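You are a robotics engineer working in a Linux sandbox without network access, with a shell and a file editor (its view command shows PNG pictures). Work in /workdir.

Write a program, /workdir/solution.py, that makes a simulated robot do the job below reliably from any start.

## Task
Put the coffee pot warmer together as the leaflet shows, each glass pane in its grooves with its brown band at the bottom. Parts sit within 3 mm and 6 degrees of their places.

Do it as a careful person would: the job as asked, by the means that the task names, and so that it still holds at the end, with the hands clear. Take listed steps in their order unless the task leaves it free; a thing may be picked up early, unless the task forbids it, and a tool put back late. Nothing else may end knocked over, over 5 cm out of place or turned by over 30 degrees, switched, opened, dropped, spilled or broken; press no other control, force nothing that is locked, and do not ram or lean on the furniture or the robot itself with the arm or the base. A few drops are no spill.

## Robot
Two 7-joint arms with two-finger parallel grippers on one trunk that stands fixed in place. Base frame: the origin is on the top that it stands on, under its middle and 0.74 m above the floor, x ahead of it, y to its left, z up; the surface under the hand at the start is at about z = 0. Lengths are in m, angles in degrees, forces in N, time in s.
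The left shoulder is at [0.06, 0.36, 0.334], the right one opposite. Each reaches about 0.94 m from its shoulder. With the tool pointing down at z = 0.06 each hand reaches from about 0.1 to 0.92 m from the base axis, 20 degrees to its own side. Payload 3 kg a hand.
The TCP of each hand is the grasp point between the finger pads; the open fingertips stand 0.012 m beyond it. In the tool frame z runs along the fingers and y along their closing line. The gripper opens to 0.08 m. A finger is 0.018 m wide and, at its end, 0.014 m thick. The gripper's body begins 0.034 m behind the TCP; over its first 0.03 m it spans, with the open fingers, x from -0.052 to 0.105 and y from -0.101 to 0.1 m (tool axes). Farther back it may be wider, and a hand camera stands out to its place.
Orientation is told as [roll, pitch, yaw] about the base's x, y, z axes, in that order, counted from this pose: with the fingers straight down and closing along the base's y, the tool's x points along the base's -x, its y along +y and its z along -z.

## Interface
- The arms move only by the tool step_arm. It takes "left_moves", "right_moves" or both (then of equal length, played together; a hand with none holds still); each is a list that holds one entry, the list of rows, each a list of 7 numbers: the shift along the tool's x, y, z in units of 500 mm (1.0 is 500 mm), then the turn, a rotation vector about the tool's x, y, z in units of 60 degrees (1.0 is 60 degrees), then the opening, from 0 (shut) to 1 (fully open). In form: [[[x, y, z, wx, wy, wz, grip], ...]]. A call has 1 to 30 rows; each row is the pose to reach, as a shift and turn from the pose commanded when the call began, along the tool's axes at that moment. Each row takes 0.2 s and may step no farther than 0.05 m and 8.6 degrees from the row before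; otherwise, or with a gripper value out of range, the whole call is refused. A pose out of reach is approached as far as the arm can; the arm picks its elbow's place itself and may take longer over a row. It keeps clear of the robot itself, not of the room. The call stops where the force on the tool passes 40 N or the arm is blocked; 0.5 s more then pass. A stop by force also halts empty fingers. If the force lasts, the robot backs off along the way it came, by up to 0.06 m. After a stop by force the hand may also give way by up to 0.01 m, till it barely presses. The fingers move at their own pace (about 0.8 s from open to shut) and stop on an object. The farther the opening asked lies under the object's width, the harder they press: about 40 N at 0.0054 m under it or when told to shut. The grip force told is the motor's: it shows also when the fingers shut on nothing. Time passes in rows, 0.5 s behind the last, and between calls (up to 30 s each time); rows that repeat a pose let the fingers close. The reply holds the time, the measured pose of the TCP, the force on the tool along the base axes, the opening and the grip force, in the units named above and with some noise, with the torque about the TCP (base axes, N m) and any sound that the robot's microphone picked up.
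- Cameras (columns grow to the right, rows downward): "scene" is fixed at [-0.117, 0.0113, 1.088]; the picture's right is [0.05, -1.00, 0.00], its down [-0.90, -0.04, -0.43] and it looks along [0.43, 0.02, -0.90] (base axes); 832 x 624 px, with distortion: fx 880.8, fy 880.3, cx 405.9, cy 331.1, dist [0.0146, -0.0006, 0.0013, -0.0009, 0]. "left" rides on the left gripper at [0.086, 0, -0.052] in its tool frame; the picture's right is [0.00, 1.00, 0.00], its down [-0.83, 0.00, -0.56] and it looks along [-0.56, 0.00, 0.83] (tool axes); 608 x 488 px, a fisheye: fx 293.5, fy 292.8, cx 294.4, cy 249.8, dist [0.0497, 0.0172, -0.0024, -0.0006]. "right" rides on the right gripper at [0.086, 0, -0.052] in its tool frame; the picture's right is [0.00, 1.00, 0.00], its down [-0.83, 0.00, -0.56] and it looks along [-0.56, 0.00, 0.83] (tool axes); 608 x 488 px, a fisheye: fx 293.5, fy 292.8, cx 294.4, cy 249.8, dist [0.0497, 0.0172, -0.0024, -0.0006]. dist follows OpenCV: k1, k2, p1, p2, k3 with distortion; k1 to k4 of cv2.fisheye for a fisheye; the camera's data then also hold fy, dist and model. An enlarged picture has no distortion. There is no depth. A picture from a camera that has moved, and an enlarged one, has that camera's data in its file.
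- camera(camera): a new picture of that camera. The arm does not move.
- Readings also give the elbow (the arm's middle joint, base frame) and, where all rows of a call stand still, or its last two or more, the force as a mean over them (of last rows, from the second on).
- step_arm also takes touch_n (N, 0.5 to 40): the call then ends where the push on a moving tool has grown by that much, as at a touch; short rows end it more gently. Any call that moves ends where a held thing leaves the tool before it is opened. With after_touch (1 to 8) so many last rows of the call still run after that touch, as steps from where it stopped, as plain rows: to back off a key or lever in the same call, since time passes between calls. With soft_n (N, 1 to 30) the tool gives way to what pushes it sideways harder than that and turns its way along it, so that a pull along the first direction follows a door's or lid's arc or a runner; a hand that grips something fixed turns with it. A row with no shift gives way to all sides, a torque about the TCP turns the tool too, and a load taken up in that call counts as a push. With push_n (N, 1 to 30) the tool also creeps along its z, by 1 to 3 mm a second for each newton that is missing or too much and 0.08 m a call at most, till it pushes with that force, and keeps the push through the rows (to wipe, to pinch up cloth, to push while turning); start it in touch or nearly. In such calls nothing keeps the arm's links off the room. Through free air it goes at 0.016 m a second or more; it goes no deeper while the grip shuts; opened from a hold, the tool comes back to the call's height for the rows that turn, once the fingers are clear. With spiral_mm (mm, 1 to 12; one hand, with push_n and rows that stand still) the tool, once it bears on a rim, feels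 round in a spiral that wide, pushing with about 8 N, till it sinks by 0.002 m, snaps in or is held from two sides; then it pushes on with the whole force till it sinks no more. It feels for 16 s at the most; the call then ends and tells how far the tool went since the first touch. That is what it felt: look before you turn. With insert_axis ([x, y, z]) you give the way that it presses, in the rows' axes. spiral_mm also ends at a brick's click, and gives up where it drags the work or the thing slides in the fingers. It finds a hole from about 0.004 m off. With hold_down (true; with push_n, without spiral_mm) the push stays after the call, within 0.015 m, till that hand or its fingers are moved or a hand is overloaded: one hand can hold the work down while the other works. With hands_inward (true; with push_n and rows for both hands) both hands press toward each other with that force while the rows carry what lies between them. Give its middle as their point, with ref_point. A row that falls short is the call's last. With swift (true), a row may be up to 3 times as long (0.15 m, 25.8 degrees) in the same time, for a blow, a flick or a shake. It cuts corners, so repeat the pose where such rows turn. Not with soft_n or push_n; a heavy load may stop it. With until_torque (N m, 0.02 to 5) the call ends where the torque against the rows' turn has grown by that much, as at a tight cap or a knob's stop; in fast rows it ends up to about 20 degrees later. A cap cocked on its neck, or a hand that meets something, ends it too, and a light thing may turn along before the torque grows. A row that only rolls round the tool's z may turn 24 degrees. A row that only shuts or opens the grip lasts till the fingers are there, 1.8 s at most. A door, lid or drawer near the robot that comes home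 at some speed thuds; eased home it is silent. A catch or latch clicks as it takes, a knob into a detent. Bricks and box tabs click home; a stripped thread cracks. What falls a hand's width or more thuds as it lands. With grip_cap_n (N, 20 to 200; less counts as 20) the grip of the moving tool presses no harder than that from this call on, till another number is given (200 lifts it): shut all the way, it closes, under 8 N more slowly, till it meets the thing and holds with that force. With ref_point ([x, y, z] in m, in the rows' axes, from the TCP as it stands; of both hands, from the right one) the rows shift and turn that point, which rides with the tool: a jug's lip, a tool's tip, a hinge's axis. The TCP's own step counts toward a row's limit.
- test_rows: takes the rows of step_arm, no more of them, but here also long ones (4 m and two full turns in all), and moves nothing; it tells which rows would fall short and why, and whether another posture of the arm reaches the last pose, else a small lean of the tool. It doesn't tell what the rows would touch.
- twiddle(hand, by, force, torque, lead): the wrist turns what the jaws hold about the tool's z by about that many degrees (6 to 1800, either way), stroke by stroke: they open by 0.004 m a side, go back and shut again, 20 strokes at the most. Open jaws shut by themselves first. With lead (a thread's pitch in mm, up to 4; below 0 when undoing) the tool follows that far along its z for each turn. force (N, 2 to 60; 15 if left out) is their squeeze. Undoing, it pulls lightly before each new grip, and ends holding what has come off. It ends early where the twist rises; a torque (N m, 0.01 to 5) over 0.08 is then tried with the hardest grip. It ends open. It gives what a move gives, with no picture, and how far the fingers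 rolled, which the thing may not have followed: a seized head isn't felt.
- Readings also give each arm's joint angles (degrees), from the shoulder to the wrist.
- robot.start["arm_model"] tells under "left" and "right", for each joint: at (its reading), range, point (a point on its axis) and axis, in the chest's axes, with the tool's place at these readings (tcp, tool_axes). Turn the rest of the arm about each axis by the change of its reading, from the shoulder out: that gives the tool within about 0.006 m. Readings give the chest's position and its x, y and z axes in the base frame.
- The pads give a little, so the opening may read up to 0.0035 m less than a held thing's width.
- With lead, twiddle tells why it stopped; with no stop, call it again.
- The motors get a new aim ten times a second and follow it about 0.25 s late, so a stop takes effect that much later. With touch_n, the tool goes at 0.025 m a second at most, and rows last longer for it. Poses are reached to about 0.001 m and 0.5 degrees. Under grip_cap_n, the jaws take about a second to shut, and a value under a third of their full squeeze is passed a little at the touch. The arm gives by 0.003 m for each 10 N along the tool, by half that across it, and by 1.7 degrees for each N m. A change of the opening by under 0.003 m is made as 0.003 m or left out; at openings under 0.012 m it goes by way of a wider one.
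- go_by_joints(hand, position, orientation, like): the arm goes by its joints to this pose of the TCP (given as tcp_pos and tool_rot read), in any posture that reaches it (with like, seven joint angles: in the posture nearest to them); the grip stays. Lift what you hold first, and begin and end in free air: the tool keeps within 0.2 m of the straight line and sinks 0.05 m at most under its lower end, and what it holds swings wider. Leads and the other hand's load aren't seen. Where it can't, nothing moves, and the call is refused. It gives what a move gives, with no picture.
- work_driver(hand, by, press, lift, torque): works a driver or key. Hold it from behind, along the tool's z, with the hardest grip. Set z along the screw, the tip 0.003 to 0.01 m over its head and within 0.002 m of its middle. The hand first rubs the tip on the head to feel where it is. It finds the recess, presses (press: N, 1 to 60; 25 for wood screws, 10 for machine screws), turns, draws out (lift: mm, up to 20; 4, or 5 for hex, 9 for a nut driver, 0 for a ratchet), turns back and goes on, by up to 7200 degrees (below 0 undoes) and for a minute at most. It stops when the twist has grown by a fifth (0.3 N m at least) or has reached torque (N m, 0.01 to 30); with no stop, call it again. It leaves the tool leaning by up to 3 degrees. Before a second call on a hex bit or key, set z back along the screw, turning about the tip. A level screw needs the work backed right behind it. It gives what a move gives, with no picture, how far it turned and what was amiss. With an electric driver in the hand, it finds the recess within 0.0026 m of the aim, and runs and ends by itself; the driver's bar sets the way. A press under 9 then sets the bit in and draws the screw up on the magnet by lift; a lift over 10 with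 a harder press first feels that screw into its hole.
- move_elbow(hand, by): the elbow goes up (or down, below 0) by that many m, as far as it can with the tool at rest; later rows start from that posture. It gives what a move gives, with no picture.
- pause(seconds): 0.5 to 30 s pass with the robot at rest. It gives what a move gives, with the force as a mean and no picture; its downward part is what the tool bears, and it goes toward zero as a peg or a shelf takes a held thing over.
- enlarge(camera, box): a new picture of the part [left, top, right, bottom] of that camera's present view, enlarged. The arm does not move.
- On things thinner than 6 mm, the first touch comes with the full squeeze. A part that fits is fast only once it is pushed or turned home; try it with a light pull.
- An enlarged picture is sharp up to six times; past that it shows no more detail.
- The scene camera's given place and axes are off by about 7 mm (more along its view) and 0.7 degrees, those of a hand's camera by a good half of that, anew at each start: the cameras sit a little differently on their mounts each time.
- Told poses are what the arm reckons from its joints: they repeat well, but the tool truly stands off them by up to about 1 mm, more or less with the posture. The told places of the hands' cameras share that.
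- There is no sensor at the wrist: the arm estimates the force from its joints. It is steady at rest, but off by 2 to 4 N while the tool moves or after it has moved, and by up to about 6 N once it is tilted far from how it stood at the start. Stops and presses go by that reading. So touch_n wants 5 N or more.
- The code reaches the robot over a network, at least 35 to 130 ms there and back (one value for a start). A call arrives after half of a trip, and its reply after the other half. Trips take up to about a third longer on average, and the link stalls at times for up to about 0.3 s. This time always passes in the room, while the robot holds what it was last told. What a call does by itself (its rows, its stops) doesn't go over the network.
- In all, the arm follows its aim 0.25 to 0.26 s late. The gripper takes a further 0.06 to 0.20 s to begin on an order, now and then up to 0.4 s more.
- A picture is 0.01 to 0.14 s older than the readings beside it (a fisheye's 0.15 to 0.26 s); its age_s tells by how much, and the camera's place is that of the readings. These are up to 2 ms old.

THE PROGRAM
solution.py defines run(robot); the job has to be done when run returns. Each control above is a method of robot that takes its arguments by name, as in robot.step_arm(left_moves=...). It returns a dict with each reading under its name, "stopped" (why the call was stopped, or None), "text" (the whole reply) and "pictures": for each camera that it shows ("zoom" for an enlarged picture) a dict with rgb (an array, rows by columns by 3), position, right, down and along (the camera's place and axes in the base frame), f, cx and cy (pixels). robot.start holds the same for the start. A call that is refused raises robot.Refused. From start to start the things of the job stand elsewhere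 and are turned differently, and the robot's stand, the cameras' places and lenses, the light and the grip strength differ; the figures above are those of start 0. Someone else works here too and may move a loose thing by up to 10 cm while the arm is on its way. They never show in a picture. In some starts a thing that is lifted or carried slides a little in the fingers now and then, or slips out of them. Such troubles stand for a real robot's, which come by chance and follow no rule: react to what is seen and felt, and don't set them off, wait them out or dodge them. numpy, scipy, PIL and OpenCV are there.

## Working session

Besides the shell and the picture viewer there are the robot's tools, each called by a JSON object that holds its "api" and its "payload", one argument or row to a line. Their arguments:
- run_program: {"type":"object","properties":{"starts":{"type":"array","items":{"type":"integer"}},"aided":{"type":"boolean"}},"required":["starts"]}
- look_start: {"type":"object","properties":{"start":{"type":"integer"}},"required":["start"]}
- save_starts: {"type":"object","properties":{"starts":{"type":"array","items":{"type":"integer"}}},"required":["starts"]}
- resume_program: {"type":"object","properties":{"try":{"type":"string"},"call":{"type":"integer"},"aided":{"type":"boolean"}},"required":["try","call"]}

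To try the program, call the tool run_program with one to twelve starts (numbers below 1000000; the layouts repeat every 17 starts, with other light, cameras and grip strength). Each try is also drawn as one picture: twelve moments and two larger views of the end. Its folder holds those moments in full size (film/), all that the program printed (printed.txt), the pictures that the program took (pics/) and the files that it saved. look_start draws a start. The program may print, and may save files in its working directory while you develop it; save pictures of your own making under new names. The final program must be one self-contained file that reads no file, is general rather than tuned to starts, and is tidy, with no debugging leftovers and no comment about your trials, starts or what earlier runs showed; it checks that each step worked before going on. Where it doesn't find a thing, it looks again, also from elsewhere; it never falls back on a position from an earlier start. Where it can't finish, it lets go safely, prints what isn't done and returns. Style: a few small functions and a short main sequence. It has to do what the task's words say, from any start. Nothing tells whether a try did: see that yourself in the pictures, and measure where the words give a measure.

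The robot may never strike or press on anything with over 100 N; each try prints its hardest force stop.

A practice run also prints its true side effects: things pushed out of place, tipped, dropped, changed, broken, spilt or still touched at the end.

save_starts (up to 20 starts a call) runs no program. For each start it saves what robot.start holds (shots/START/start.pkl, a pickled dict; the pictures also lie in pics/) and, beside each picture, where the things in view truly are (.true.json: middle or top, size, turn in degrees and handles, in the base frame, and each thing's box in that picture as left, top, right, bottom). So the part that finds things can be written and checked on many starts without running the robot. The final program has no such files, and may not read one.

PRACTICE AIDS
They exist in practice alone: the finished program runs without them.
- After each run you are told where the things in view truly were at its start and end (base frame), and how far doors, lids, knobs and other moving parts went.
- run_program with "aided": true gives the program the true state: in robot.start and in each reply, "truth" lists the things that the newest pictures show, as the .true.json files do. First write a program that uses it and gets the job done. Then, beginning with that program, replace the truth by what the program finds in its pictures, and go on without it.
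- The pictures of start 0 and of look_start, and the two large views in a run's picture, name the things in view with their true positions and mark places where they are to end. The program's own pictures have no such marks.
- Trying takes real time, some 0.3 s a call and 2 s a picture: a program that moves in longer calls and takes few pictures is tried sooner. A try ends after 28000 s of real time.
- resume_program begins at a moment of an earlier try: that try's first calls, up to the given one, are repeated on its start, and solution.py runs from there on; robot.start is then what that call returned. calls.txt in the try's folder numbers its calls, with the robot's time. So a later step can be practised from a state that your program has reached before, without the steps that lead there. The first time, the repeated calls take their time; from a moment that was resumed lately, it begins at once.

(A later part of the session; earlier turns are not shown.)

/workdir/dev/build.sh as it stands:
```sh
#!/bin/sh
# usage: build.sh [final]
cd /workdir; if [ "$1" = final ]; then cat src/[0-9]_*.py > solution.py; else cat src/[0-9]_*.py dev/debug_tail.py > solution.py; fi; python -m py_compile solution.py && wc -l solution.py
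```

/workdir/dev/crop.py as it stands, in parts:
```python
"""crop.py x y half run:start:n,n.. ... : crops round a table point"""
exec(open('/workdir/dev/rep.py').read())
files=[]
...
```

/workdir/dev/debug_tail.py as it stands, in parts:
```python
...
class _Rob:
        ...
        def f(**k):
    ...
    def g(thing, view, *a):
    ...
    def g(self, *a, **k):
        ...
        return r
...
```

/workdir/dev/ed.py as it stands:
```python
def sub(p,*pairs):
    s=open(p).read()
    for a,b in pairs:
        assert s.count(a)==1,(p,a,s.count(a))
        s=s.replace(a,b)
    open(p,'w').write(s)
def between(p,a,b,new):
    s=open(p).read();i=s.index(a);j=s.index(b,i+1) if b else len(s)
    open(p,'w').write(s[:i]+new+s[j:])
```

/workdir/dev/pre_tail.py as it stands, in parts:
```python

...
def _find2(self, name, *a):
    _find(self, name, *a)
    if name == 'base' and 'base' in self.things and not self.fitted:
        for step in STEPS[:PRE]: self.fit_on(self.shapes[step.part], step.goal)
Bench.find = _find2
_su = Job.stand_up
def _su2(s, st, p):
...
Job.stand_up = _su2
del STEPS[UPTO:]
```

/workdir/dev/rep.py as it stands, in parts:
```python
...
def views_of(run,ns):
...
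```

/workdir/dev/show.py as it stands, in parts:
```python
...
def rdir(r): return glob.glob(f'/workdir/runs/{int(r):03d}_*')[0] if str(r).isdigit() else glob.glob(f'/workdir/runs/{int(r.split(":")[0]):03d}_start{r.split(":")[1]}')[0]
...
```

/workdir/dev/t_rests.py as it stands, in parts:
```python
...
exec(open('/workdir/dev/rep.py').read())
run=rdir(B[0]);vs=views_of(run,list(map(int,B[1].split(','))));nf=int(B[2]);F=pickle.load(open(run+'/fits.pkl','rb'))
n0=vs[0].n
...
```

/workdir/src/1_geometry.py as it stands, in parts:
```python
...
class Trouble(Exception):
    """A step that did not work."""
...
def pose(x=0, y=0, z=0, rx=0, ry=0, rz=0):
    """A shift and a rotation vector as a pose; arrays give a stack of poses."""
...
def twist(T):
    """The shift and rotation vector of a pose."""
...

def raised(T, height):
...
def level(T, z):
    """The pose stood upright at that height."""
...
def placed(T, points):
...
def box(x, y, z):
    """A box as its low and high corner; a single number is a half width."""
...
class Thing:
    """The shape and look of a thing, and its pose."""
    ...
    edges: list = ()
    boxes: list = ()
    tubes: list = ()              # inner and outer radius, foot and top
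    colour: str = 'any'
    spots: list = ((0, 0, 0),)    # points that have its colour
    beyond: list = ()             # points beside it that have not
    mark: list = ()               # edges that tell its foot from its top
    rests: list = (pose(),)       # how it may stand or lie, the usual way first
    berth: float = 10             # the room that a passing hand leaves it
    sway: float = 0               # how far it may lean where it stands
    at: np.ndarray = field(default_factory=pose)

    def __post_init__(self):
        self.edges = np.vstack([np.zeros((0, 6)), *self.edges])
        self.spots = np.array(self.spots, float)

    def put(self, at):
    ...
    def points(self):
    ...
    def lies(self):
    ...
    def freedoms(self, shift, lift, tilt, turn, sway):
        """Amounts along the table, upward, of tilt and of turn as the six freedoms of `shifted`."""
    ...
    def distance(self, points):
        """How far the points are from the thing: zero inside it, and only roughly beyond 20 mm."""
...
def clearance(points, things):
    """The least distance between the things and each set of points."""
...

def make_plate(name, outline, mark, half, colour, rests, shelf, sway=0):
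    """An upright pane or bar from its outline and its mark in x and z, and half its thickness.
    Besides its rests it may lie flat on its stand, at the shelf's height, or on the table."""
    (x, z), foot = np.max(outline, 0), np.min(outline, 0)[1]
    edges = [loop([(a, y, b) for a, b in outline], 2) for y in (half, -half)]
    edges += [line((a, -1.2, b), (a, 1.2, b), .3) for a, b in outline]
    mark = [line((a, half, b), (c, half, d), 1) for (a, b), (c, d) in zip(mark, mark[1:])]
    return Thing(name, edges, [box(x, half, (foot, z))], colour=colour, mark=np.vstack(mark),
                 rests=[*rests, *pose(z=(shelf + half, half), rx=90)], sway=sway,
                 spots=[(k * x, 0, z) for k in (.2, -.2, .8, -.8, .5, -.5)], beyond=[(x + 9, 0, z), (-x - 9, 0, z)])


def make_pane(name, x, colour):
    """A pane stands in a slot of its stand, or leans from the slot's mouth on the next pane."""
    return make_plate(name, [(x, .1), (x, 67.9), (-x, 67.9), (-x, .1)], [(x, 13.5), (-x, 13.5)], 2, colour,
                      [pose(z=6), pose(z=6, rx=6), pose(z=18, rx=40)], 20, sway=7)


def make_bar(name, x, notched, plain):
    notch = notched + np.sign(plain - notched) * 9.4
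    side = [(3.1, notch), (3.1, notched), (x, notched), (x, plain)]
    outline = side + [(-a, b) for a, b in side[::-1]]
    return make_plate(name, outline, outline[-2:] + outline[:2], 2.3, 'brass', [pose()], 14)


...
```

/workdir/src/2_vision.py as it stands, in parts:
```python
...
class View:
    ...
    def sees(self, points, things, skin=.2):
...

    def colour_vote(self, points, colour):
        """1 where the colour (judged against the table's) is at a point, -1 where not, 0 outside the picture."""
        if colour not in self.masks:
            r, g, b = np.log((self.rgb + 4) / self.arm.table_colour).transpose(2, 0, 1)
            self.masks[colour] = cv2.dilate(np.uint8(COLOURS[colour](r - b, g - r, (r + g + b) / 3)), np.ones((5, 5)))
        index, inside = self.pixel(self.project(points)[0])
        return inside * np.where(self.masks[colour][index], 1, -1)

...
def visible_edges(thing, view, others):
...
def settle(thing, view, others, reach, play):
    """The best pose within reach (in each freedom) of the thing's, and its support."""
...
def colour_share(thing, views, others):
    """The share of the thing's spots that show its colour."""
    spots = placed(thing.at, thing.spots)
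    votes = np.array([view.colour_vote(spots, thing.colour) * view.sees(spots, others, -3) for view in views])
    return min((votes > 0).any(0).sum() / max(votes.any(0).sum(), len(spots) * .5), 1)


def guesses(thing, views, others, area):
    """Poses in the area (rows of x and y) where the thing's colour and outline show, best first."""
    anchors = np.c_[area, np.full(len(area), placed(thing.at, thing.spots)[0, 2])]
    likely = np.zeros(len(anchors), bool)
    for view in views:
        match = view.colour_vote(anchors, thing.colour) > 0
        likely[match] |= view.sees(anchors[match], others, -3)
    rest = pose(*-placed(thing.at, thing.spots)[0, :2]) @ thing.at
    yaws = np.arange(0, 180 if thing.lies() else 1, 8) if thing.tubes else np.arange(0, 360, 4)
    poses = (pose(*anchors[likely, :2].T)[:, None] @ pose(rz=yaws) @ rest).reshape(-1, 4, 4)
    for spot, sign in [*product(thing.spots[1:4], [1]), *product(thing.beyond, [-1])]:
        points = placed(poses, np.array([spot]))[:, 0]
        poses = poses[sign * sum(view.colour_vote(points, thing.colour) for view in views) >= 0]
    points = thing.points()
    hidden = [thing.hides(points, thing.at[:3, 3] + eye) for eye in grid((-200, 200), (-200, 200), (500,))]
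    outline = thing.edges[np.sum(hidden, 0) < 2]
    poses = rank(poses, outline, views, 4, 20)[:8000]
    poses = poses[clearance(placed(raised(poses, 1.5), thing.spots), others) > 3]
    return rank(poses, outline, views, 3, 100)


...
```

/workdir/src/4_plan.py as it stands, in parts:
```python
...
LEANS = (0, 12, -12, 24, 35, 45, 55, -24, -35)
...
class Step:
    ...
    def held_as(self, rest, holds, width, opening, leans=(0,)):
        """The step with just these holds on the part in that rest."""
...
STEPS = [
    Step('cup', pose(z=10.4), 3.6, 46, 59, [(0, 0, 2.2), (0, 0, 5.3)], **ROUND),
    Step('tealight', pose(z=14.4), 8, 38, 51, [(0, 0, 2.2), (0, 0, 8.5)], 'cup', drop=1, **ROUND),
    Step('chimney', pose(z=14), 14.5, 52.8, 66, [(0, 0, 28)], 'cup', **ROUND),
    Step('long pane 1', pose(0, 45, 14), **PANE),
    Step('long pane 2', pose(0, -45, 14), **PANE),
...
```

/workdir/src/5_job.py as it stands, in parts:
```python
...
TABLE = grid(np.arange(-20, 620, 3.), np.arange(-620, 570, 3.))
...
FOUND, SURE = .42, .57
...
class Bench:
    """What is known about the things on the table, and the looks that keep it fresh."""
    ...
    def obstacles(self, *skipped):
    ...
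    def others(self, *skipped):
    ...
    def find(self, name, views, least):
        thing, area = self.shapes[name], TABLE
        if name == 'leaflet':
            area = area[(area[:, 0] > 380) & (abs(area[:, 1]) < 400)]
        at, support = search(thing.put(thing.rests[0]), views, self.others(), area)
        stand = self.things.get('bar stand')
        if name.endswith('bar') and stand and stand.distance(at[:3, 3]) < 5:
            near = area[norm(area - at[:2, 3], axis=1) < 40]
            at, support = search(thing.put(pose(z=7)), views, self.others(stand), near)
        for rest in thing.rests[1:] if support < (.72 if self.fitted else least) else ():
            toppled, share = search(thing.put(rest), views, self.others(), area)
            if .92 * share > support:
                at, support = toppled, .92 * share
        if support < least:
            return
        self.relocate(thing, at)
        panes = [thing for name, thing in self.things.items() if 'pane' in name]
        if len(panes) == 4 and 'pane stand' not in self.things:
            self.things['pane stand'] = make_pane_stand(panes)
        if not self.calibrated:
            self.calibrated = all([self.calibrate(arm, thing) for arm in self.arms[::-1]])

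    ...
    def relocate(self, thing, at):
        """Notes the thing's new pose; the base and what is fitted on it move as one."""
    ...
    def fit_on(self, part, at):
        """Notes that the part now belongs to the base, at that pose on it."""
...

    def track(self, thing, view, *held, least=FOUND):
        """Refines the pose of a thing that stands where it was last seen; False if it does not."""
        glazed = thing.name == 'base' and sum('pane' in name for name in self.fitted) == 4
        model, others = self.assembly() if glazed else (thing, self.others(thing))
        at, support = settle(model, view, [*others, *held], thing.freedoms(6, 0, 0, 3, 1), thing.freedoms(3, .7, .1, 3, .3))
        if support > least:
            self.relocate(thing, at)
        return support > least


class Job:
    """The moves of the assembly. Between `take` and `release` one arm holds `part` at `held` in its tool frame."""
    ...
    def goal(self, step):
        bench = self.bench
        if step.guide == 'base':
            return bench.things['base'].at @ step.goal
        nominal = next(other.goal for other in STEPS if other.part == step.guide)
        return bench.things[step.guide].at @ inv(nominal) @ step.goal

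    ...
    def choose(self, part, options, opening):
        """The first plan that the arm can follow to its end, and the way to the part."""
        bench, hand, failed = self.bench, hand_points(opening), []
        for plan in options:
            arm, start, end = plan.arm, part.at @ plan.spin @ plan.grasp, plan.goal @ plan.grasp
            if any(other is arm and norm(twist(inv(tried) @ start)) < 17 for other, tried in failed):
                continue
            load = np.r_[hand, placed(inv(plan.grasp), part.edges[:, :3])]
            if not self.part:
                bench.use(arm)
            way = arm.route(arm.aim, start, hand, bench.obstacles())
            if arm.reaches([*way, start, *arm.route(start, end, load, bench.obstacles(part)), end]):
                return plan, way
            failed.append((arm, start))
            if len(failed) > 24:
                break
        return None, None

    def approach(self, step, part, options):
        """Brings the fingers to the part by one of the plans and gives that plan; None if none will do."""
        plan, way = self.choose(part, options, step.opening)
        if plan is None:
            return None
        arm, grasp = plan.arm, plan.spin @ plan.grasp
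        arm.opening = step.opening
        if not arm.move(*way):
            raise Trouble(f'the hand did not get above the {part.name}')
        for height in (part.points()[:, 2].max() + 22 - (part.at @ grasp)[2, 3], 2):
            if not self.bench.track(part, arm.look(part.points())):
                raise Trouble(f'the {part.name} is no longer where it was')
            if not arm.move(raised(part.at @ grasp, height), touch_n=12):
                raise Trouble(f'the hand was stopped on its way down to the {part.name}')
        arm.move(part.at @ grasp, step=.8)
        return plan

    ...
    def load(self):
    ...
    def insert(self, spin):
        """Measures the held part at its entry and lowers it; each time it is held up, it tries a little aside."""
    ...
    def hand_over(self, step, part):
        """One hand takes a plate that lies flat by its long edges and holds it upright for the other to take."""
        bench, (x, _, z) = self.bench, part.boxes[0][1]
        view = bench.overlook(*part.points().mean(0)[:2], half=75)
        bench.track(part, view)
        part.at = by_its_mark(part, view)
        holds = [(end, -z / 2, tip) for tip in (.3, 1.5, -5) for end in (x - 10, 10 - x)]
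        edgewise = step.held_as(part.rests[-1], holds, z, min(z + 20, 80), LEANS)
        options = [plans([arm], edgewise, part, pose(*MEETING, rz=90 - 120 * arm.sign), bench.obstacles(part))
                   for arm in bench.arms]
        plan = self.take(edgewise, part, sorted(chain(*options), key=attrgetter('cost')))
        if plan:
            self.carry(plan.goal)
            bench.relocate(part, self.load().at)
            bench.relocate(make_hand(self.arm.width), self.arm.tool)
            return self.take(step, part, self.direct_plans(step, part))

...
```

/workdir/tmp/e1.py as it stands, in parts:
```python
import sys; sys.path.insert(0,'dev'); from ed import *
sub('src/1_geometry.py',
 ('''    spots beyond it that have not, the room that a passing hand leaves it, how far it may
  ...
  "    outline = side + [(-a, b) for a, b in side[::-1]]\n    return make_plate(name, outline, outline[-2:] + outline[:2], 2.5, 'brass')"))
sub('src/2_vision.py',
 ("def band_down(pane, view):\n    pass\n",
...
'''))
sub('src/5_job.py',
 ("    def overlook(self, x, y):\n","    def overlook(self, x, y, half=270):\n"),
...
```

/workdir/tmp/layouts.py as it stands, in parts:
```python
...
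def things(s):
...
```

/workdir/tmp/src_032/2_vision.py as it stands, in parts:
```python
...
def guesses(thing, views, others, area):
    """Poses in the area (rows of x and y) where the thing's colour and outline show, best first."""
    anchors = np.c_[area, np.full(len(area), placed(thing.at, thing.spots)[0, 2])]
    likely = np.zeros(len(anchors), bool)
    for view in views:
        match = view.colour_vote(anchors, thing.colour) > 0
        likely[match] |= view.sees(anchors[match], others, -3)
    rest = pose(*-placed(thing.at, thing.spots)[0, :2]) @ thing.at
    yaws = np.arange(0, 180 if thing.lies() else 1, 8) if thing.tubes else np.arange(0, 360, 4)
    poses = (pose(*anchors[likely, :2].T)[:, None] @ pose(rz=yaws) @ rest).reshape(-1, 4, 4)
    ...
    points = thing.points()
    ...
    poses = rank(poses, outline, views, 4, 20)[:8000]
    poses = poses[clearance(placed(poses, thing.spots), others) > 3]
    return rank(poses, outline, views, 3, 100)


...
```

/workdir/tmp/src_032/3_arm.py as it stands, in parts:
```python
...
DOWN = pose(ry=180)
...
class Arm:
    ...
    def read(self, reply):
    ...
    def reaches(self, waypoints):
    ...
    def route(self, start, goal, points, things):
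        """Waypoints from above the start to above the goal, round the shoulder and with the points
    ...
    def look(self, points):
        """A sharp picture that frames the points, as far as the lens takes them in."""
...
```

```bash
cd /workdir; python - <<'E'
import sys; sys.path.insert(0,'dev')
from ed import *
sub('src/1_geometry.py',
('''def make_plate(name, outline, mark, half, colour, rests, shelf, sway=0):
    """An upright pane or bar from its outline and its mark in x and z, and half its thickness.
    Besides its rests it may lie flat on its stand, at the shelf's height, or on the table."""''',
'''def make_plate(name, outline, mark, half, **looks):
    """An upright pane or bar from its outline and its mark in x and z, and half its thickness."""'''),
('''    return Thing(name, edges, [box(x, half, (foot, z))], colour=colour, mark=np.vstack(mark),
                 rests=[*rests, *pose(z=(shelf + half, half), rx=90)], sway=sway,
''','''    return Thing(name, edges, [box(x, half, (foot, z))], mark=np.vstack(mark), **looks,
'''),
('''    """A pane stands in a slot of its stand, or leans from the slot's mouth on the next pane."""
    return make_plate(name, [(x, .1), (x, 67.9), (-x, 67.9), (-x, .1)], [(x, 13.5), (-x, 13.5)], 2, colour,
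                      [pose(z=6), pose(z=6, rx=6), pose(z=18, rx=40)], 20, sway=7)
''','''    """A pane stands or sways in a slot, leans on the next pane, or lies on the stand, half off it or on the table."""
    return make_plate(name, [(x, .1), (x, 67.9), (-x, 67.9), (-x, .1)], [(x, 13.5), (-x, 13.5)], 2, colour=colour,
                      stand='pane stand', sway=7, rests=pose(z=(6, 6, 18, 23.3, 26, 2), rx=(0, 6, 40, 90, 111, 90)))
'''),
("def make_bar(name, x, notched, plain):\n",'''def make_bar(name, x, notched, plain):
    """A bar stands on its edge, or lies on its stand or on the table."""
'''),
("2.3, 'brass', [pose()], 14)","2.3, colour='brass',\n                      stand='bar stand', rests=pose(z=(0, 17.6, 2.3), rx=(0, 90, 90)))"),
('''    berth: float = 10 ''','''    stand: str = ''               # what bears it in the rests above the table
    berth: float = 10 '''))
sub('src/2_vision.py',("poses = poses[clearance(placed(raised(poses, 1.5), thing.spots), others) > 3]","poses = poses[clearance(placed(poses, thing.spots), others) > 3]"),
('''    for spot, sign in [*product''','''    for stand in others:
        if stand.name == thing.stand and thing.at[2, 3] > 5:
            poses = poses[stand.distance(poses[:, :3, 3]) < 20]
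    for spot, sign in [*product'''))
sub('src/5_job.py',
('''        bench, (x, _, z) = self.bench, part.boxes[0][1]
''','''        bench = self.bench
'''),
('''        holds = [(end, -z / 2, tip) for tip in (.3, 1.5, -5) for end in (x - 10, 10 - x)]
        edgewise = step.held_as(part.rests[-1], holds, z, min(z + 20, 80), LEANS)
''','''        rest = inv(level(part.at, 0)) @ part.at
        (_, near, low), (end, far, _) = np.sort(part.put(rest).points(), 0)[[0, -1]]
        holds = [(sign * (end - inset), (near + far) / 2, low + tip) for tip, inset in ((.3, 10), (-6, 8), (.3, 5))
                 for sign in (1, -1)]
        edgewise = step.held_as(rest, holds, far - near, min(far - near + 20, 80), LEANS)
'''),
('''            if arm.reaches([*way, start, *arm.route(start, end, load, bench.obstacles(part)), end]):
''','''            onward = [] if self.part else [*arm.route(start, end, load, bench.obstacles(part)), end]
            if arm.reaches([*way, start, *onward]):
'''),
('''    def track(self, thing, view, *held, least=FOUND):''','''    def track(self, thing, view, *held, least=FOUND, reach=(6, 3)):'''),
('''        at, support = settle(model, view, [*others, *held], thing.freedoms(6, 0, 0, 3, 1), thing.freedoms(3, .7, .1, 3, .3))
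''','''        reach, play = thing.freedoms(reach[0], 0, 0, reach[1], 1), thing.freedoms(3, .7, .1, 3, .3)
        at, support = settle(model, view, [*others, *held], reach, play)
'''),
('''            if not self.bench.track(part, arm.look(part.points())):
                raise Trouble(f'the {part.name} is no longer where it was')
''','''            if not self.bench.track(part, arm.look(part.points()), reach=(12, 18) if self.part else (6, 3)):
                raise Trouble(f'the {part.name} is no longer where it was')
'''))
E
cat > dev/t_lying.py <<'E'
"""t_lying.py run:start v1,v2,.. nfitted : re-survey of the plates and the giver's plans"""
exec(open('/workdir/dev/rep.py').read())
run=rdir(B[0]);vs=views_of(run,list(map(int,B[1].split(','))));nf=int(B[2]);F=pickle.load(open(run+'/fits.pkl','rb'))
n0=vs[0].n
class R: pass
r=R();r.start=pickle.load(open(f'/workdir/shots/{int(B[0].split(":")[1])%17}/start.pkl','rb'))
b=Bench(r);b.calibrated=True
base=[f for f in F if f[1]=='base' and (f[0]<n0 or n0==1)][-1 if n0>1 else 8][3];b.relocate(b.shapes['base'],base)
for st in STEPS[:nf]: b.fit_on(b.shapes[st.part],st.goal)
b.things['pane stand']=Thing('pane stand', boxes=[box(32, 76, (0, 20))], at=[at for f in F for n,at in f[5] if n=='pane stand'][0])
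_s=search
def search(t,*a):
    t0=time.time();at,s=_s(t,*a);mid=placed(at,np.array([[0,0,34.]]))[0]
    if 'pane' in t.name: print(f'   {t.name} z{t.at[2,3]:.0f} rest{np.degrees(np.arccos(t.at[2,2])):.0f} {s:.2f} mid{mid.round()} yaw{twist(level(at,0))[5]:.0f} {time.time()-t0:.0f}s',flush=True)
    return at,s
for name in b.shapes:
    if name not in b.things: b.find(name,vs,FOUND)
j=Job(r);j.bench=b;b.overlook=lambda *a,**k:vs[1]
def take(step,part,options):
    print(len(options),[(o.arm.side,round(o.cost,1),twist(step.rest@o.grasp@DOWN).round()) for o in options[:5]],step.width)
j.take=take
st=STEPS[nf]
for s2 in STEPS[nf:]:
    if b.things[s2.part].lies(): j.hand_over(s2,b.things[s2.part])
E
export OMP_NUM_THREADS=1; (python dev/t_lying.py 34:103 53,54,55,56 4 > tmp/a.txt 2>&1 ; python dev/t_lying.py 34:105 55,56,57,58 5 >> tmp/a.txt 2>&1) & (python dev/t_lying.py 34:108 43,44,45,46 4 > tmp/b.txt 2>&1;python dev/t_lying.py 34:104 43,44,45,46 4 >> tmp/b.txt 2>&1); wait; cat tmp/a.txt tmp/b.txt | sed 's/np.float64//g; s/array//g'
```

```text
   long pane 2 z6 rest0 0.45 mid[351. 204.  40.] yaw19 5s
   long pane 2 z6 rest6 0.46 mid[367. 152.  40.] yaw-162 5s
   long pane 2 z18 rest40 0.48 mid[355. 193.  43.] yaw-163 5s
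   long pane 2 z23 rest90 0.61 mid[389. 174.  23.] yaw107 5s
   long pane 2 z26 rest111 0.22 mid[378. 193.  14.] yaw-165 1s
   long pane 2 z2 rest90 0.51 mid[264. -47.   2.] yaw-86 4s
   short pane 1 z6 rest0 0.75 mid[304. 159.  40.] yaw-73 4s
   short pane 2 z6 rest0 0.64 mid[339. 170.  40.] yaw-73 3s
   short pane 2 z6 rest6 0.58 mid[352. 166.  40.] yaw-73 4s
   short pane 2 z18 rest40 0.49 mid[328. 160.  44.] yaw107 3s
   short pane 2 z23 rest90 0.65 mid[385. 177.  23.] yaw-73 2s
   short pane 2 z26 rest111 0.00 mid[  0. -32.  14.] yaw0 0s
   short pane 2 z2 rest90 0.00 mid[  0. -34.   2.] yaw0 0s
7 [('left', (7.5), ([ 57., -34.,  35.,  -0.,  12.,  -0.])), ('left', (8.2), ([ 52., -34.,  35.,  -0.,  12.,  -0.])), ('left', (8.8), ([ 54., -34.,  28.,  -0.,  12.,  -0.])), ('right', (18.4), ([ 52., -34.,  35.,  19.,  -0., 179.])), ('right', (18.8), ([ 57., -34.,  35.,  19.,  -0., 179.]))] 67.80179176919832
   short pane 1 z6 rest0 0.64 mid[344.  92.  40.] yaw102 3s
   short pane 1 z6 rest6 0.60 mid[346.  92.  40.] yaw-79 4s
   short pane 1 z18 rest40 0.38 mid[363. 103.  45.] yaw-78 4s
   short pane 1 z23 rest90 0.42 mid[382. 108.  23.] yaw-78 4s
   short pane 1 z26 rest111 0.45 mid[415. 195.  14.] yaw-176 4s
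   short pane 1 z2 rest90 0.76 mid[417. 199.   2.] yaw-174 4s
   short pane 2 z6 rest0 0.64 mid[344.  92.  40.] yaw102 3s
   short pane 2 z6 rest6 0.60 mid[346.  92.  40.] yaw-79 4s
   short pane 2 z18 rest40 0.38 mid[363. 103.  45.] yaw-78 4s
   short pane 2 z23 rest90 0.42 mid[382. 108.  23.] yaw-78 4s
   short pane 2 z26 rest111 0.00 mid[  0. -32.  14.] yaw0 0s
   short pane 2 z2 rest90 0.00 mid[  0. -34.   2.] yaw0 0s
2 [('left', (14.1), ([ 32., -34.,  13.,   0.,  12.,   0.])), ('right', (17.6), ([ 32., -34.,  13.,  19.,  -0., 179.]))] 67.80013790131436
   long pane 2 z6 rest0 0.43 mid[330. 258.  40.] yaw-28 5s
   long pane 2 z6 rest6 0.47 mid[332. 263.  40.] yaw-23 6s
   long pane 2 z18 rest40 0.38 mid[288. 271.  44.] yaw-18 5s
   long pane 2 z23 rest90 0.63 mid[291. 257.  23.] yaw162 4s
   long pane 2 z26 rest111 0.82 mid[376. 232.  13.] yaw73 4s
   long pane 2 z2 rest90 0.49 mid[377. 233.   2.] yaw70 4s
   short pane 1 z6 rest0 0.73 mid[230. 281.  40.] yaw72 2s
   short pane 2 z6 rest0 0.71 mid[268. 269.  40.] yaw-108 2s
   short pane 2 z6 rest6 0.55 mid[266. 269.  40.] yaw73 3s
   short pane 2 z18 rest40 0.47 mid[247. 270.  44.] yaw72 3s
   short pane 2 z23 rest90 0.54 mid[301. 254.  23.] yaw-107 3s
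   short pane 2 z26 rest111 0.00 mid[  0. -32.  14.] yaw0 0s
   short pane 2 z2 rest90 0.00 mid[  0. -34.   2.] yaw0 0s
9 [('left', (7.5), ([ 51., -32.,  10.,  -0.,  -0.,  -0.])), ('left', (8.1), ([ 56., -32.,  10.,  -0.,  -0.,  -0.])), ('right', (15.5), ([ 51., -32.,  10.,   0.,   0., 180.])), ('right', (16.7), ([ 56., -32.,  10.,   0.,   0., 180.])), ('right', (18.2), ([ 52., -32.,  12.,  19.,   0., 179.]))] 64.61542223150376
   long pane 2 z6 rest0 0.38 mid[378. 189.  40.] yaw-167 6s
   long pane 2 z6 rest6 0.39 mid[391. 146.  40.] yaw-74 6s
   long pane 2 z18 rest40 0.38 mid[416. 157.  44.] yaw105 6s
   long pane 2 z23 rest90 0.64 mid[430. 169.  23.] yaw-74 5s
   long pane 2 z26 rest111 0.00 mid[  0. -32.  14.] yaw0 0s
   long pane 2 z2 rest90 0.42 mid[ 132. -252.    2.] yaw124 4s
   short pane 1 z6 rest0 0.74 mid[378. 167.  40.] yaw103 4s
   short pane 2 z6 rest0 0.65 mid[340. 159.  40.] yaw-79 3s
   short pane 2 z6 rest6 0.59 mid[342. 160.  40.] yaw-79 4s
   short pane 2 z18 rest40 0.42 mid[359. 172.  44.] yaw-79 3s
   short pane 2 z23 rest90 0.52 mid[377. 175.  23.] yaw-78 1s
   short pane 2 z26 rest111 0.00 mid[  0. -32.  14.] yaw0 0s
   short pane 2 z2 rest90 0.00 mid[  0. -34.   2.] yaw0 0s
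6 [('left', (6.5), ([ 56., -34.,  33.,  -0.,  -0.,  -0.])), ('left', (7.6), ([ 52., -34.,  34.,  -0.,  12.,  -0.])), ('left', (10.5), ([ 54., -34.,  28.,  -0.,  12.,  -0.])), ('right', (17.6), ([ 56., -34.,  33.,   0.,   0., 180.])), ('right', (18.0), ([ 52., -34.,  34.,  19.,  -0., 179.]))] 67.80517433161863
```

```bash
cd /workdir; cat > dev/t_flat.py <<'E'
exec(open('/workdir/dev/t_lying.py').read().split("_s=search")[0])
t=b.shapes['long pane 2'];x,y,yaw=map(float,B[3].split(','))
for flip in (0,180):
    at=pose(x,y,rz=yaw+flip)@pose(y=34)@t.rests[3];g=t.put(at)
    print('colour',colour_share(g,vs,b.others()),[(v.colour_vote(placed(at,g.spots),'orange')*v.sees(placed(at,g.spots),b.others(),-3)).tolist() for v in vs[:3]], [v.colour_vote(placed(at,np.array(g.beyond)),'orange').tolist() for v in vs[:3]])
    for v in vs[:3]:
        a,s=settle(g,v,b.others(),g.freedoms(5,0,0,3,0),g.freedoms(3,.3,.1,3,.3));print('  ',v.n,len(visible_edges(g,v,b.others())),round(s,2),twist(inv(at)@a))
P=guesses(t.put(t.rests[3]),vs,b.others(),TABLE);print(len(P),[placed(p,np.array([[0,0,34.]]))[0,:2].round().tolist()+[round(twist(level(p,0))[5])] for p in P[:14]])
E
export OMP_NUM_THREADS=1; python dev/t_flat.py 34:103 53,54,55,56 4 384,184,-72 & python dev/t_flat.py 34:104 43,44,45,46 4 431,160,-73 > tmp/b.txt; wait; cat tmp/b.txt
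```

```text
colour 1.0 [[1, 1, 1, 1, 1, 1], [1, 1, 1, -1, 1, 1], [0, 0, 1, 0, 1, 0]] [[-1, -1], [-1, -1], [-1, 0]]
   53 255 0.83 [ 0.56 -0.17  1.28 -0.   -0.7  -0.05]
   54 275 0.83 [ 0.85 -0.44 -2.01  0.02 -0.97  0.02]
   55 129 0.63 [ 1.59 -0.01 -4.93  0.01 -2.47 -0.01]
colour 1.0 [[0, 0, 1, 0, 1, 0], [1, 1, 1, 1, 1, 1], [0, 0, 0, 1, 0, 0]] [[-1, -1], [-1, -1], [0, -1]]
   53 255 0.83 [ 0.26 -0.17 -1.27  0.02 -0.7   0.05]
   54 275 0.83 [ 0.3  -0.43  2.03  0.04 -0.97 -0.02]
   55 129 0.63 [ 1.31 -0.    4.96 -0.01 -2.44  0.01]
4768 [[384.0, 183.0, 108], [383.0, 185.0, -72], [383.0, 182.0, -72], [384.0, 186.0, 108], [387.0, 183.0, 108], [386.0, 185.0, -72], [386.0, 182.0, -72], [387.0, 186.0, 108], [372.0, 180.0, 108], [385.0, 185.0, 104], [365.0, 168.0, -168], [385.0, 182.0, 104], [363.0, 170.0, -172], [385.0, 184.0, -68]]
colour 1.0 [[1, 1, 0, 1, 1, 1], [1, 1, 1, 1, 1, 1], [1, 0, 0, 0, 1, 0]] [[0, -1], [-1, -1], [-1, 0]]
   43 213 0.77 [ 0.73 -0.19 -0.59  0.   -0.2  -0.03]
   44 272 0.8 [ 2.3  -0.54 -1.44 -0.01 -0.72  0.01]
   45 117 0.64 [-9.8  -0.13 -1.55 -0.03 -0.78 -0.01]
colour 0.5 [[0, 0, 0, 0, 0, 0], [1, -1, 1, -1, 1, -1], [0, 0, 0, 0, 0, 0]] [[-1, 0], [-1, -1], [0, -1]]
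   43 213 0.77 [-0.5  -0.19  0.59  0.02 -0.2   0.03]
   44 272 0.8 [-1.45 -0.52  1.45  0.08 -0.72 -0.01]
   45 117 0.52 [ 2.12 -0.14  1.36  0.05 -0.47  0.01]
2462 [[431.0, 158.0, -72], [431.0, 161.0, -72], [428.0, 167.0, -72], [399.0, 170.0, -172], [396.0, 170.0, -172], [402.0, 170.0, -172], [433.0, 159.0, -76], [417.0, 165.0, 108], [430.0, 168.0, -76], [383.0, 165.0, -168], [384.0, 174.0, -160], [386.0, 165.0, -168], [369.0, 138.0, 108], [434.0, 158.0, -72]]
```

```bash
cd /workdir; for s in 103 104 105 108; do grep -E "search (bar stand|frame|leaflet)" runs/034_start$s/log.txt | cut -c1-110 | grep "bar stand" | head -6; done; echo; grep -h -m1 "search bar stand" runs/030_*/log.txt runs/027_*/log.txt | cut -c1-100
```

```text
[107s c59]   search bar stand 0.72 at[ 275.86 -218.69    0.11   -0.35] err[0.9 1.3 0.1] tilt0
[432s c235]   search bar stand 0.73 at[ 278.26 -219.04    0.12  179.56] err[3.3 1.  0.1] tilt0
[536s c274]   search bar stand 0.71 at[ 275.5  -218.5     0.13   -0.31] err[0.5 1.5 0.1] tilt0
[696s c353]   search bar stand 0.73 at[ 275.74 -218.42    0.17   -0.43] err[0.7 1.6 0.2] tilt0
[970s c513]   search bar stand 0.73 at[ 277.95 -219.03    0.15   -0.42] err[2.9 1.  0.2] tilt0
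[1229s c583]   search bar stand 0.72 at[ 275.93 -218.5     0.15   -0.44] err[0.9 1.5 0.1] tilt0
[104s c59]   search bar stand 0.73 at[ 277.1  -220.66    0.1   179.69] err[ 2.1 -0.7  0.1] tilt0
[344s c204]   search bar stand 0.71 at[ 277.02 -220.44    0.15  179.61] err[ 2.  -0.4  0.1] tilt0
[525s c294]   search bar stand 0.72 at[ 277.   -220.59    0.09  179.61] err[ 2.  -0.6  0.1] tilt0
[632s c325]   search bar stand 0.72 at[ 276.94 -220.43    0.13  179.54] err[ 1.9 -0.4  0.1] tilt0
[738s c358]   search bar stand 0.72 at[ 275.73 -220.16    0.14   -0.27] err[ 0.7 -0.2  0.1] tilt0
[837s c389]   search bar stand 0.71 at[ 277.06 -220.33    0.08  179.74] err[ 2.1 -0.3  0.1] tilt0
[104s c59]   search bar stand 0.70 at[ 276.18 -270.81    0.18   -0.02] err[ 1.2 -0.8  0.2] tilt0
[351s c202]   search bar stand 0.71 at[ 275.95 -270.9     0.17 -179.96] err[ 1.  -0.9  0.2] tilt0
[512s c282]   search bar stand 0.71 at[ 275.7  -271.34    0.13   -0.03] err[ 0.7 -1.3  0.1] tilt0
[696s c371]   search bar stand 0.71 at[ 275.8  -271.28    0.16 -179.93] err[ 0.8 -1.3  0.2] tilt0
[785s c402]   search bar stand 0.71 at[ 275.93 -271.39    0.13 -179.92] err[ 0.9 -1.4  0.1] tilt0
[873s c433]   search bar stand 0.71 at[ 276.15 -271.34    0.16 -179.95] err[ 1.2 -1.3  0.2] tilt0
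[108s c59]   search bar stand 0.72 at[ 275.98 -121.72    0.13  179.78] err[ 1.  -1.7  0.1] tilt0
[383s c211]   search bar stand 0.73 at[ 276.41 -121.64    0.12  179.82] err[ 1.4 -1.6  0.1] tilt0
[538s c290]   search bar stand 0.76 at[ 275.06 -121.53    0.19  179.89] err[ 0.1 -1.5  0.2] tilt0
[644s c334]   search bar stand 0.72 at[ 276.22 -121.44    0.15  179.87] err[ 1.2 -1.4  0.1] tilt0
[741s c370]   search bar stand 0.73 at[ 276.19 -121.56    0.13  179.94] err[ 1.2 -1.6  0.1] tilt0
[877s c427]   search bar stand 0.72 at[ 275.36 -121.49    0.2   179.64] err[ 0.4 -1.5  0.2] tilt0

[104s c59]   search bar stand 0.74 at[ 274.77 -219.3     0.15 -179.7 ] 
[107s c59]   search bar stand 0.70 at[ 278.11 -219.31    0.1   179.73] 
[102s c59]   search bar stand 0.71 at[ 276.99 -220.55    0.13  179.68] 
[106s c59]   search bar stand 0.70 at[ 276.22 -270.36    0.19    0.11] 
[109s c59]   search bar stand 0.75 at[ 275.87 -320.94    0.15 -179.99] 
[104s c59]   search bar stand 0.70 at[ 275.89 -220.14    0.13 -179.71] 
[106s c59]   search bar stand 0.74 at[ 276.1  -121.13    0.11  179.95] 
[107s c59]   search bar stand 0.72 at[ 276.61 -118.68    0.11 -179.62] 
[106s c59]   search bar stand 0.74 at[ 277.69 -318.11    0.03 -179.87] 
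[105s c59]   search bar stand 0.73 at[ 222.64 -336.14    0.1   -22.45] 
[109s c59]   search bar stand 0.72 at[ 272.55 -218.24    0.28    0.39] 
[109s c59]   search bar stand 0.75 at[ 276.44 -271.53    0.07    0.08] 
[108s c59]   search bar stand 0.71 at[ 275.38 -120.49    0.1   179.8 ] 
[108s c59]   search bar stand 0.72 at[ 276.23 -170.55    0.18    0.03] 
[108s c59]   search bar stand 0.70 at[ 274.42 -220.33    0.14  179.84] 
[105s c59]   search bar stand 0.73 at[ 276.24 -121.84    0.08  179.69] 
[106s c59]   search bar stand 0.74 at[ 275.46 -120.82    0.09 -179.93] 
[108s c59]   search bar stand 0.76 at[ 276.47 -321.25    0.08  179.7 ] 
[108s c59]   search bar stand 0.73 at[ 221.26 -337.23    0.14  -22.61] 
[104s c59]   search bar stand 0.70 at[ 276.69 -219.77    0.13  179.95] 
[104s c59]   search bar stand 0.69 at[ 275.   -271.03    0.1    -0.05] 
[108s c59]   search bar stand 0.70 at[ 159.3  -205.84    0.01  148.28] 
[107s c59]   search bar stand 0.72 at[ 276.06 -420.89    0.13   -0.07] 
[110s c59]   search bar stand 0.72 at[ 175.74 -270.87    0.17  179.75] 
```

```bash
cd /workdir; cat > dev/t_flat2.py <<'E'
exec(open('/workdir/dev/t_lying.py').read().split("_s=search")[0])
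thing=b.shapes['long pane 2'];thing=thing.put(thing.rests[3]);views=vs;others=b.others()
poses=guesses(thing,views,others,TABLE)
reach, play = thing.freedoms(5, 0, 0, 3, 0), thing.freedoms(3, .3, .1, 3, .3)
for _ in range(4):
    guess = thing.put(poses[0])
    shown = np.array([len(visible_edges(guess, view, others)) for view in views]) ** 2 + 1e-6
    fits = [settle(guess, view, others, reach, play) for view in views]
    support = np.array([found[1] for found in fits])
    at = fits[np.argmax(support * shown)][0]
    print(placed(poses[0],np.array([[0,0,34.]])),shown**.5,support,at[2,3],colour_share(thing.put(at), views, others))
    poses = poses[norm(poses[:, :2, 3] - poses[0, :2, 3], axis=1) > 9]
E
export OMP_NUM_THREADS=1; python dev/t_flat2.py 34:103 53,54,55,56 4
```

```text
[[383.52 182.94  23.3 ]] [255. 274. 131.   0.] [0.83 0.83 0.63 0.  ] 22.865317917439093 0.6666666666666666
[[383.48 185.06  23.3 ]] [255. 275. 128.   0.] [0.83 0.83 0.63 0.  ] 22.858795542112112 0.6666666666666666
[[371.52 179.94  23.3 ]] [254. 275. 135.   0.] [0.7  0.61 0.47 0.  ] 22.85325081610753 0.6666666666666666
[[364.96 168.37  23.3 ]] [267. 312. 169.   0.] [0.52 0.48 0.56 0.  ] 23.368166120867485 1.0
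```

```bash
cd /workdir; python - <<'E'
import sys; sys.path.insert(0,'dev')
from ed import *
sub('src/1_geometry.py',("z=(6, 6, 18, 23.3, 26, 2)","z=(6, 6, 18, 22, 27, 2)"),("z=(0, 17.6, 2.3)","z=(0, 16.3, 2.3)"))
sub('src/2_vision.py',("poses = poses[clearance(placed(poses, thing.spots), others) > 3]","poses = poses[clearance(placed(raised(poses, 1.5), thing.spots), others) > 3]"),
('''    def colour_vote(self''','''    def sees_well(self, points, things):
        return self.sees(points + (0, 0, 3), things, -3)

    def colour_vote(self'''),
("view.sees(spots, others, -3)","view.sees_well(spots, others)"),("view.sees(anchors[match], others, -3)","view.sees_well(anchors[match], others)"))
sub('src/5_job.py',('''        holds = [(sign * (end - inset), (near + far) / 2, low + tip) for tip, inset in ((.3, 10), (-6, 8), (.3, 5))
                 for sign in (1, -1)]
''','''        holds = [(sign * (end - inset), (near + far) / 2, low + tip)
                 for tip, inset, sign in product((.3, 1.5, -6), (10, 5), (1, -1))]
'''))
E
export OMP_NUM_THREADS=1; (python dev/t_lying.py 34:103 53,54,55,56 4 > tmp/a.txt 2>&1 ) & (python dev/t_lying.py 34:104 43,44,45,46 4 > tmp/b.txt 2>&1); wait; cat tmp/a.txt tmp/b.txt | sed 's/np.float64//g; s/array//g' | grep -v "short pane"; grep -nE "^ *(26[0-9]|32[2-6]|34[0-2])\b" runs/034_start103/calls.txt | head -20 | cut -c1-150
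```

```text
   long pane 2 z6 rest0 0.45 mid[351. 204.  40.] yaw19 4s
   long pane 2 z6 rest6 0.46 mid[367. 152.  40.] yaw-162 4s
   long pane 2 z18 rest40 0.48 mid[355. 193.  43.] yaw-163 3s
   long pane 2 z22 rest90 0.81 mid[386. 184.  22.] yaw-73 3s
   long pane 2 z27 rest111 0.21 mid[377. 191.  15.] yaw-167 0s
   long pane 2 z2 rest90 0.51 mid[264. -47.   2.] yaw-86 2s
18 [('right', (21.9), ([ 57., -34.,  35.,  37.,  -0., 176.])), ('right', (21.9), ([ 52., -34.,  35.,  37.,  -0., 176.])), ('right', (21.9), ([ 57., -34.,  36.,  37.,  -0., 176.])), ('right', (22.0), ([ 52., -34.,  36.,  37.,  -0., 176.])), ('right', (22.9), ([ 57., -34.,  28.,  37.,  -0., 176.]))] 67.80299320962585
   long pane 2 z6 rest0 0.38 mid[378. 189.  40.] yaw-167 4s
   long pane 2 z6 rest6 0.39 mid[391. 146.  40.] yaw-74 4s
   long pane 2 z18 rest40 0.38 mid[416. 157.  44.] yaw105 4s
   long pane 2 z22 rest90 0.82 mid[433. 159.  22.] yaw-73 3s
   long pane 2 z27 rest111 0.00 mid[  0. -32.  15.] yaw0 0s
   long pane 2 z2 rest90 0.42 mid[ 132. -252.    2.] yaw124 2s
14 [('left', (5.1), ([ 51., -34.,  31.,   0.,  -0.,   0.])), ('left', (5.3), ([ 51., -34.,  33.,   0.,  -0.,   0.])), ('left', (6.8), ([ 51., -34.,  25.,   0.,  -0.,   0.])), ('left', (6.9), ([ 56., -34.,  33.,   0.,  -0.,   0.])), ('left', (7.3), ([ 56., -34.,  31.,   0.,  -0.,   0.]))] 67.8002363163153
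260:260 518.0 s step_arm
261:261 519.6 s step_arm
262:262 520.6 s step_arm
263:263 521.8 s pause
264:264 521.9 s enlarge
265:265 525.3 s step_arm
266:266 526.8 s go_by_joints
267:267 527.6 s step_arm
268:268 528.7 s pause
269:269 528.8 s enlarge
322:322 638.9 s step_arm
323:323 640.0 s pause
324:324 640.1 s enlarge
325:325 643.5 s step_arm
326:326 646.7 s step_arm
340:340 679.5 s step_arm
341:341 680.5 s step_arm
342:342 681.5 s pause
```

```bash
cd /workdir; python - <<'E'
import sys; sys.path.insert(0,'dev')
from ed import *
sub('src/5_job.py',("product((.3, 1.5, -6), (10, 5), (1, -1))","product((-6, .3, 1.5), (10, 5), (1, -1))"))
sub('dev/pre_tail.py',("        for step in STEPS[:PRE]: self.fit_on(self.shapes[step.part], step.goal)\n","        for step in STEPS[:PRE]: self.fit_on(self.shapes[step.part], step.goal)\n        self.things['pane stand'] = Thing('pane stand', boxes=[box(32, 76, (0, 20))], at=pose(*STAND[:2], rz=STAND[2]))\n"),
("del STEPS[UPTO:]","del STEPS[UPTO:]\nATTEMPTS = 2\nif SWAP: STEPS[3].goal, STEPS[4].goal = STEPS[4].goal, STEPS[3].goal"))
E
grep -E "search base|FITTED long pane" runs/034_start108/log.txt runs/034_start104/log.txt| head -20 | cut -c1-140; grep -m1 "search base" runs/033*/log.txt
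```

```text
runs/034_start108/log.txt:[48s c28]   search base 0.67 at[316.78  69.05  -1.76  90.07] 
runs/034_start108/log.txt:[383s c211]   search base 0.71 at[315.53  68.54   0.25 -90.09] 
runs/034_start108/log.txt:[456s c242] FITTED long pane 1 [ 1.22 -0.5   0.    0.    0.   -0.18]
runs/034_start108/log.txt:[538s c290]   search base 0.72 at[315.14  68.49   0.31  89.86] 
runs/034_start108/log.txt:[644s c334]   search base 0.72 at[315.36  68.57   0.36  89.87] 
runs/034_start108/log.txt:[741s c370]   search base 0.72 at[315.06  68.53   0.31  89.86] 
runs/034_start108/log.txt:[877s c427]   search base 0.73 at[315.35  68.4    0.26  89.89] 
runs/034_start104/log.txt:[47s c28]   search base 0.55 at[310.82 -30.71  -2.18  89.68] 
runs/034_start104/log.txt:[344s c204]   search base 0.70 at[316.27 -30.4   -0.1   89.68] 
runs/034_start104/log.txt:[428s c240] FITTED long pane 1 [-0.8  -0.14  0.    0.    0.   -0.27]
runs/034_start104/log.txt:[525s c294]   search base 0.72 at[315.93 -30.59  -0.04  89.72] 
runs/034_start104/log.txt:[632s c325]   search base 0.72 at[316.09 -30.52   0.12  89.72] 
runs/034_start104/log.txt:[738s c358]   search base 0.73 at[316.05 -30.52  -0.06  89.73] 
runs/034_start104/log.txt:[837s c389]   search base 0.73 at[316.14 -30.76  -0.18  89.73] 
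[608s c28]   search base 0.67 at[314.15 -76.33   0.58 -90.07] 
```

```bash
cd /workdir; python - <<'E'
import sys; sys.path.insert(0,'dev')
from ed import *
sub('dev/pre_tail.py',("\nif SWAP: STEPS[3].goal, STEPS[4].goal = STEPS[4].goal, STEPS[3].goal",""),
("        for step in STEPS[:PRE]","        if self.things['base'].at[1, 0] < 0: self.things['base'].at = self.things['base'].at @ pose(rz=180)\n        for step in STEPS[:PRE]"))
E
dev/build.sh; (echo "PRE, UPTO, STAND = 4, 5, (287, 262, -107)"; cat dev/pre_tail.py) >> solution.py; python -m py_compile solution.py
```

```text
1380 solution.py
```

{"api": "resume_program", "payload": {
  "try": "034_start108",
  "call": 262,
  "aided": true
}}

```text
start 108: the program ran to its end; ended at 778 s after 120 calls; force stops 1, the hardest at 40 N; side effects: none; picture: runs/035_start108/film.png
truly, at the start (base frame, m): brass candle cup middle [0.292, 0.417, 0.006], turned -54.0 degrees; white tealight middle [0.451, -0.039, 0.008], turned -156.0 degrees; short glass chimney middle [0.478, 0.323, 0.023], turned 179.0 degrees; short green glass pane middle [0.23, 0.28, 0.04], turned -107.0 degrees; short green glass pane middle [0.268, 0.268, 0.04], turned -107.0 degrees; long orange glass pane middle [0.306, 0.256, 0.04], turned -107.0 degrees; long orange glass pane middle [0.344, 0.244, 0.04], turned -107.0 degrees; bronze crown frame middle [0.441, -0.209, 0.008], turned -6.0 degrees; long brass grate bar middle [0.136, 0.16, 0.009], turned 71.0 degrees; short brass grate bar middle [0.453, 0.047, 0.009], turned -49.0 degrees; leaflet middle [0.644, 0.034, 0.133], turned -90.0 degrees; bronze warmer base middle [0.315, 0.07, 0.047], turned -90.0 degrees; beech pane stand middle [0.287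, 0.262, 0.01], turned -107.0 degrees
truly, at the end (base frame, m): long orange glass pane middle [0.421, 0.246, 0.002], turned -110.0 degrees; bronze crown frame middle [0.441, -0.209, 0.008], turned -6.0 degrees; short brass grate bar middle [0.453, 0.047, 0.009], turned -49.0 degrees
the fingers did not close on the long pane 2
the long pane 2 is no longer where it was
Not done: long pane 2
```

```bash
cd /workdir; grep -vE "settle base|search (short|long bar|frame|leaf|bar)" runs/035*/log.txt | sed 's/np.float64//g' | cut -c1-210; export OMP_NUM_THREADS=1; python dev/show.py 35:108 13 14 15
```

```text
[537s c28]   search base 0.64 at[316.62  68.89  -1.74  90.01] 
[569s c42] mount right [-0.65 -1.16 -4.69 -0.01  0.05  0.09]
[603s c59] mount left [ 0.72 -1.37  8.47  0.53  0.15  0.07]
[603s c59]   search long pane 2 0.44 at[294.98 271.9    5.97 -17.7 ] err[-80.8  40.6  24.9] tilt112
[603s c59]   search long pane 2 0.47 at[298.56 283.1    5.98 -17.77] err[-79.   46.4  24.6] tilt112
[603s c59]   search long pane 2 0.43 at[281.86 230.39  18.17 153.46] err[-87.6  19.2  29.2] tilt112
[603s c59]   search long pane 2 0.65 at[277.65 225.17  21.38 117.74] err[-88.1  25.5   6.3] tilt112
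[603s c59]   search long pane 2 0.81 at[346.16 241.48  26.39  47.2 ] err[ 0.3 -0.  -0.9] tilt112
[603s c59]   search long pane 2 0.47 at[343.85 243.7    1.96  55.34] err[  0.    0.8 -13. ] tilt112
[643s c64]   v13 settle long pane 2 0.85 d[ 0.82 -1.14  0.23  0.37  0.04 -0.  ] err[ 0.3  0.9 -2.3] tilt112
[651s c68]   v14 settle long pane 2 0.79 d[ 0.42  0.49 -1.69  0.1  -0.16  0.01] err[-0.9  1.6 -1.2] tilt112
[657s c71]   v15 settle long pane 2 0.86 d[-0.3   0.85 -0.49  0.16  0.04  0.01] err[-1.2  1.4 -0.4] tilt112
[660s c73]     move True z12.5 off[ 0.56 -0.31  0.07] goal F[-4.2, 1.1, 1.7] w79.9
[663s c74] STOP step_arm stopped in row 2 (left hand): the force on the tool passed its limit at 40 N (the readings are from after the stop); the commanded pose is now the measured one | []
[664s c75] grip left 0 -> 23.8 F37.9 at[392.8 282.9  25.4]
[666s c77] grip left 80 -> 79.6 F0.0 at[392.4 282.7  25.3]
[666s c77] TROUBLE the fingers did not close on the long pane 2
[670s c78]     move False z312.7 off[0. 0. 0.] goal[ 0.16  1.19 12.7 ] F[-0.9, 0.9, -2.8] w79.6 q[  7.6 -37.1   5.3 156.3   3.6  60.6  82.5]
[707s c100]   search base 0.72 at[315.25  68.56  -0.05  89.89] 
[707s c100]   search long pane 2 0.43 at[297.85 296.01   5.97 -17.78] err[-72.9  63.7  23.9] tilt115
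[707s c100]   search long pane 2 0.45 at[333.   270.07   5.81 -31.46] err[-39.6  34.4  23.6] tilt115
[707s c100]   search long pane 2 0.43 at[275.43 232.42  17.84 152.54] err[-88.8  21.2  27. ] tilt115
[707s c100]   search long pane 2 0.66 at[273.12 226.64  21.69 117.71] err[-87.6  26.    5.6] tilt115
[707s c100]   search long pane 2 0.78 at[340.05 242.26  26.77  47.25] err[-0.7 -0.3 -1.5] tilt115
[707s c100]   search long pane 2 0.32 at[340.06 246.18   2.    53.91] err[  0.8   1.3 -14. ] tilt115
[754s c108]   v20 settle long pane 2 0.70 d[ 1.45 -0.08  1.59  0.16 -0.17  0.03] err[ 1.   0.6 -2.2] tilt115
[764s c112]   v21 settle long pane 2 0.49 d[ 1.91 -1.31 -2.21 -0.04 -0.18 -0.07] err[-0.9  3.1 -2.6] tilt115
[770s c115]   v22 settle long pane 2 0.30 d[ 5.5   3.38  7.19 -0.06  0.11 -0.03] err[-41.6  -7.   12. ] tilt90
[770s c115] TROUBLE the long pane 2 is no longer where it was
[778s c118] real 523s cpu 195s
```

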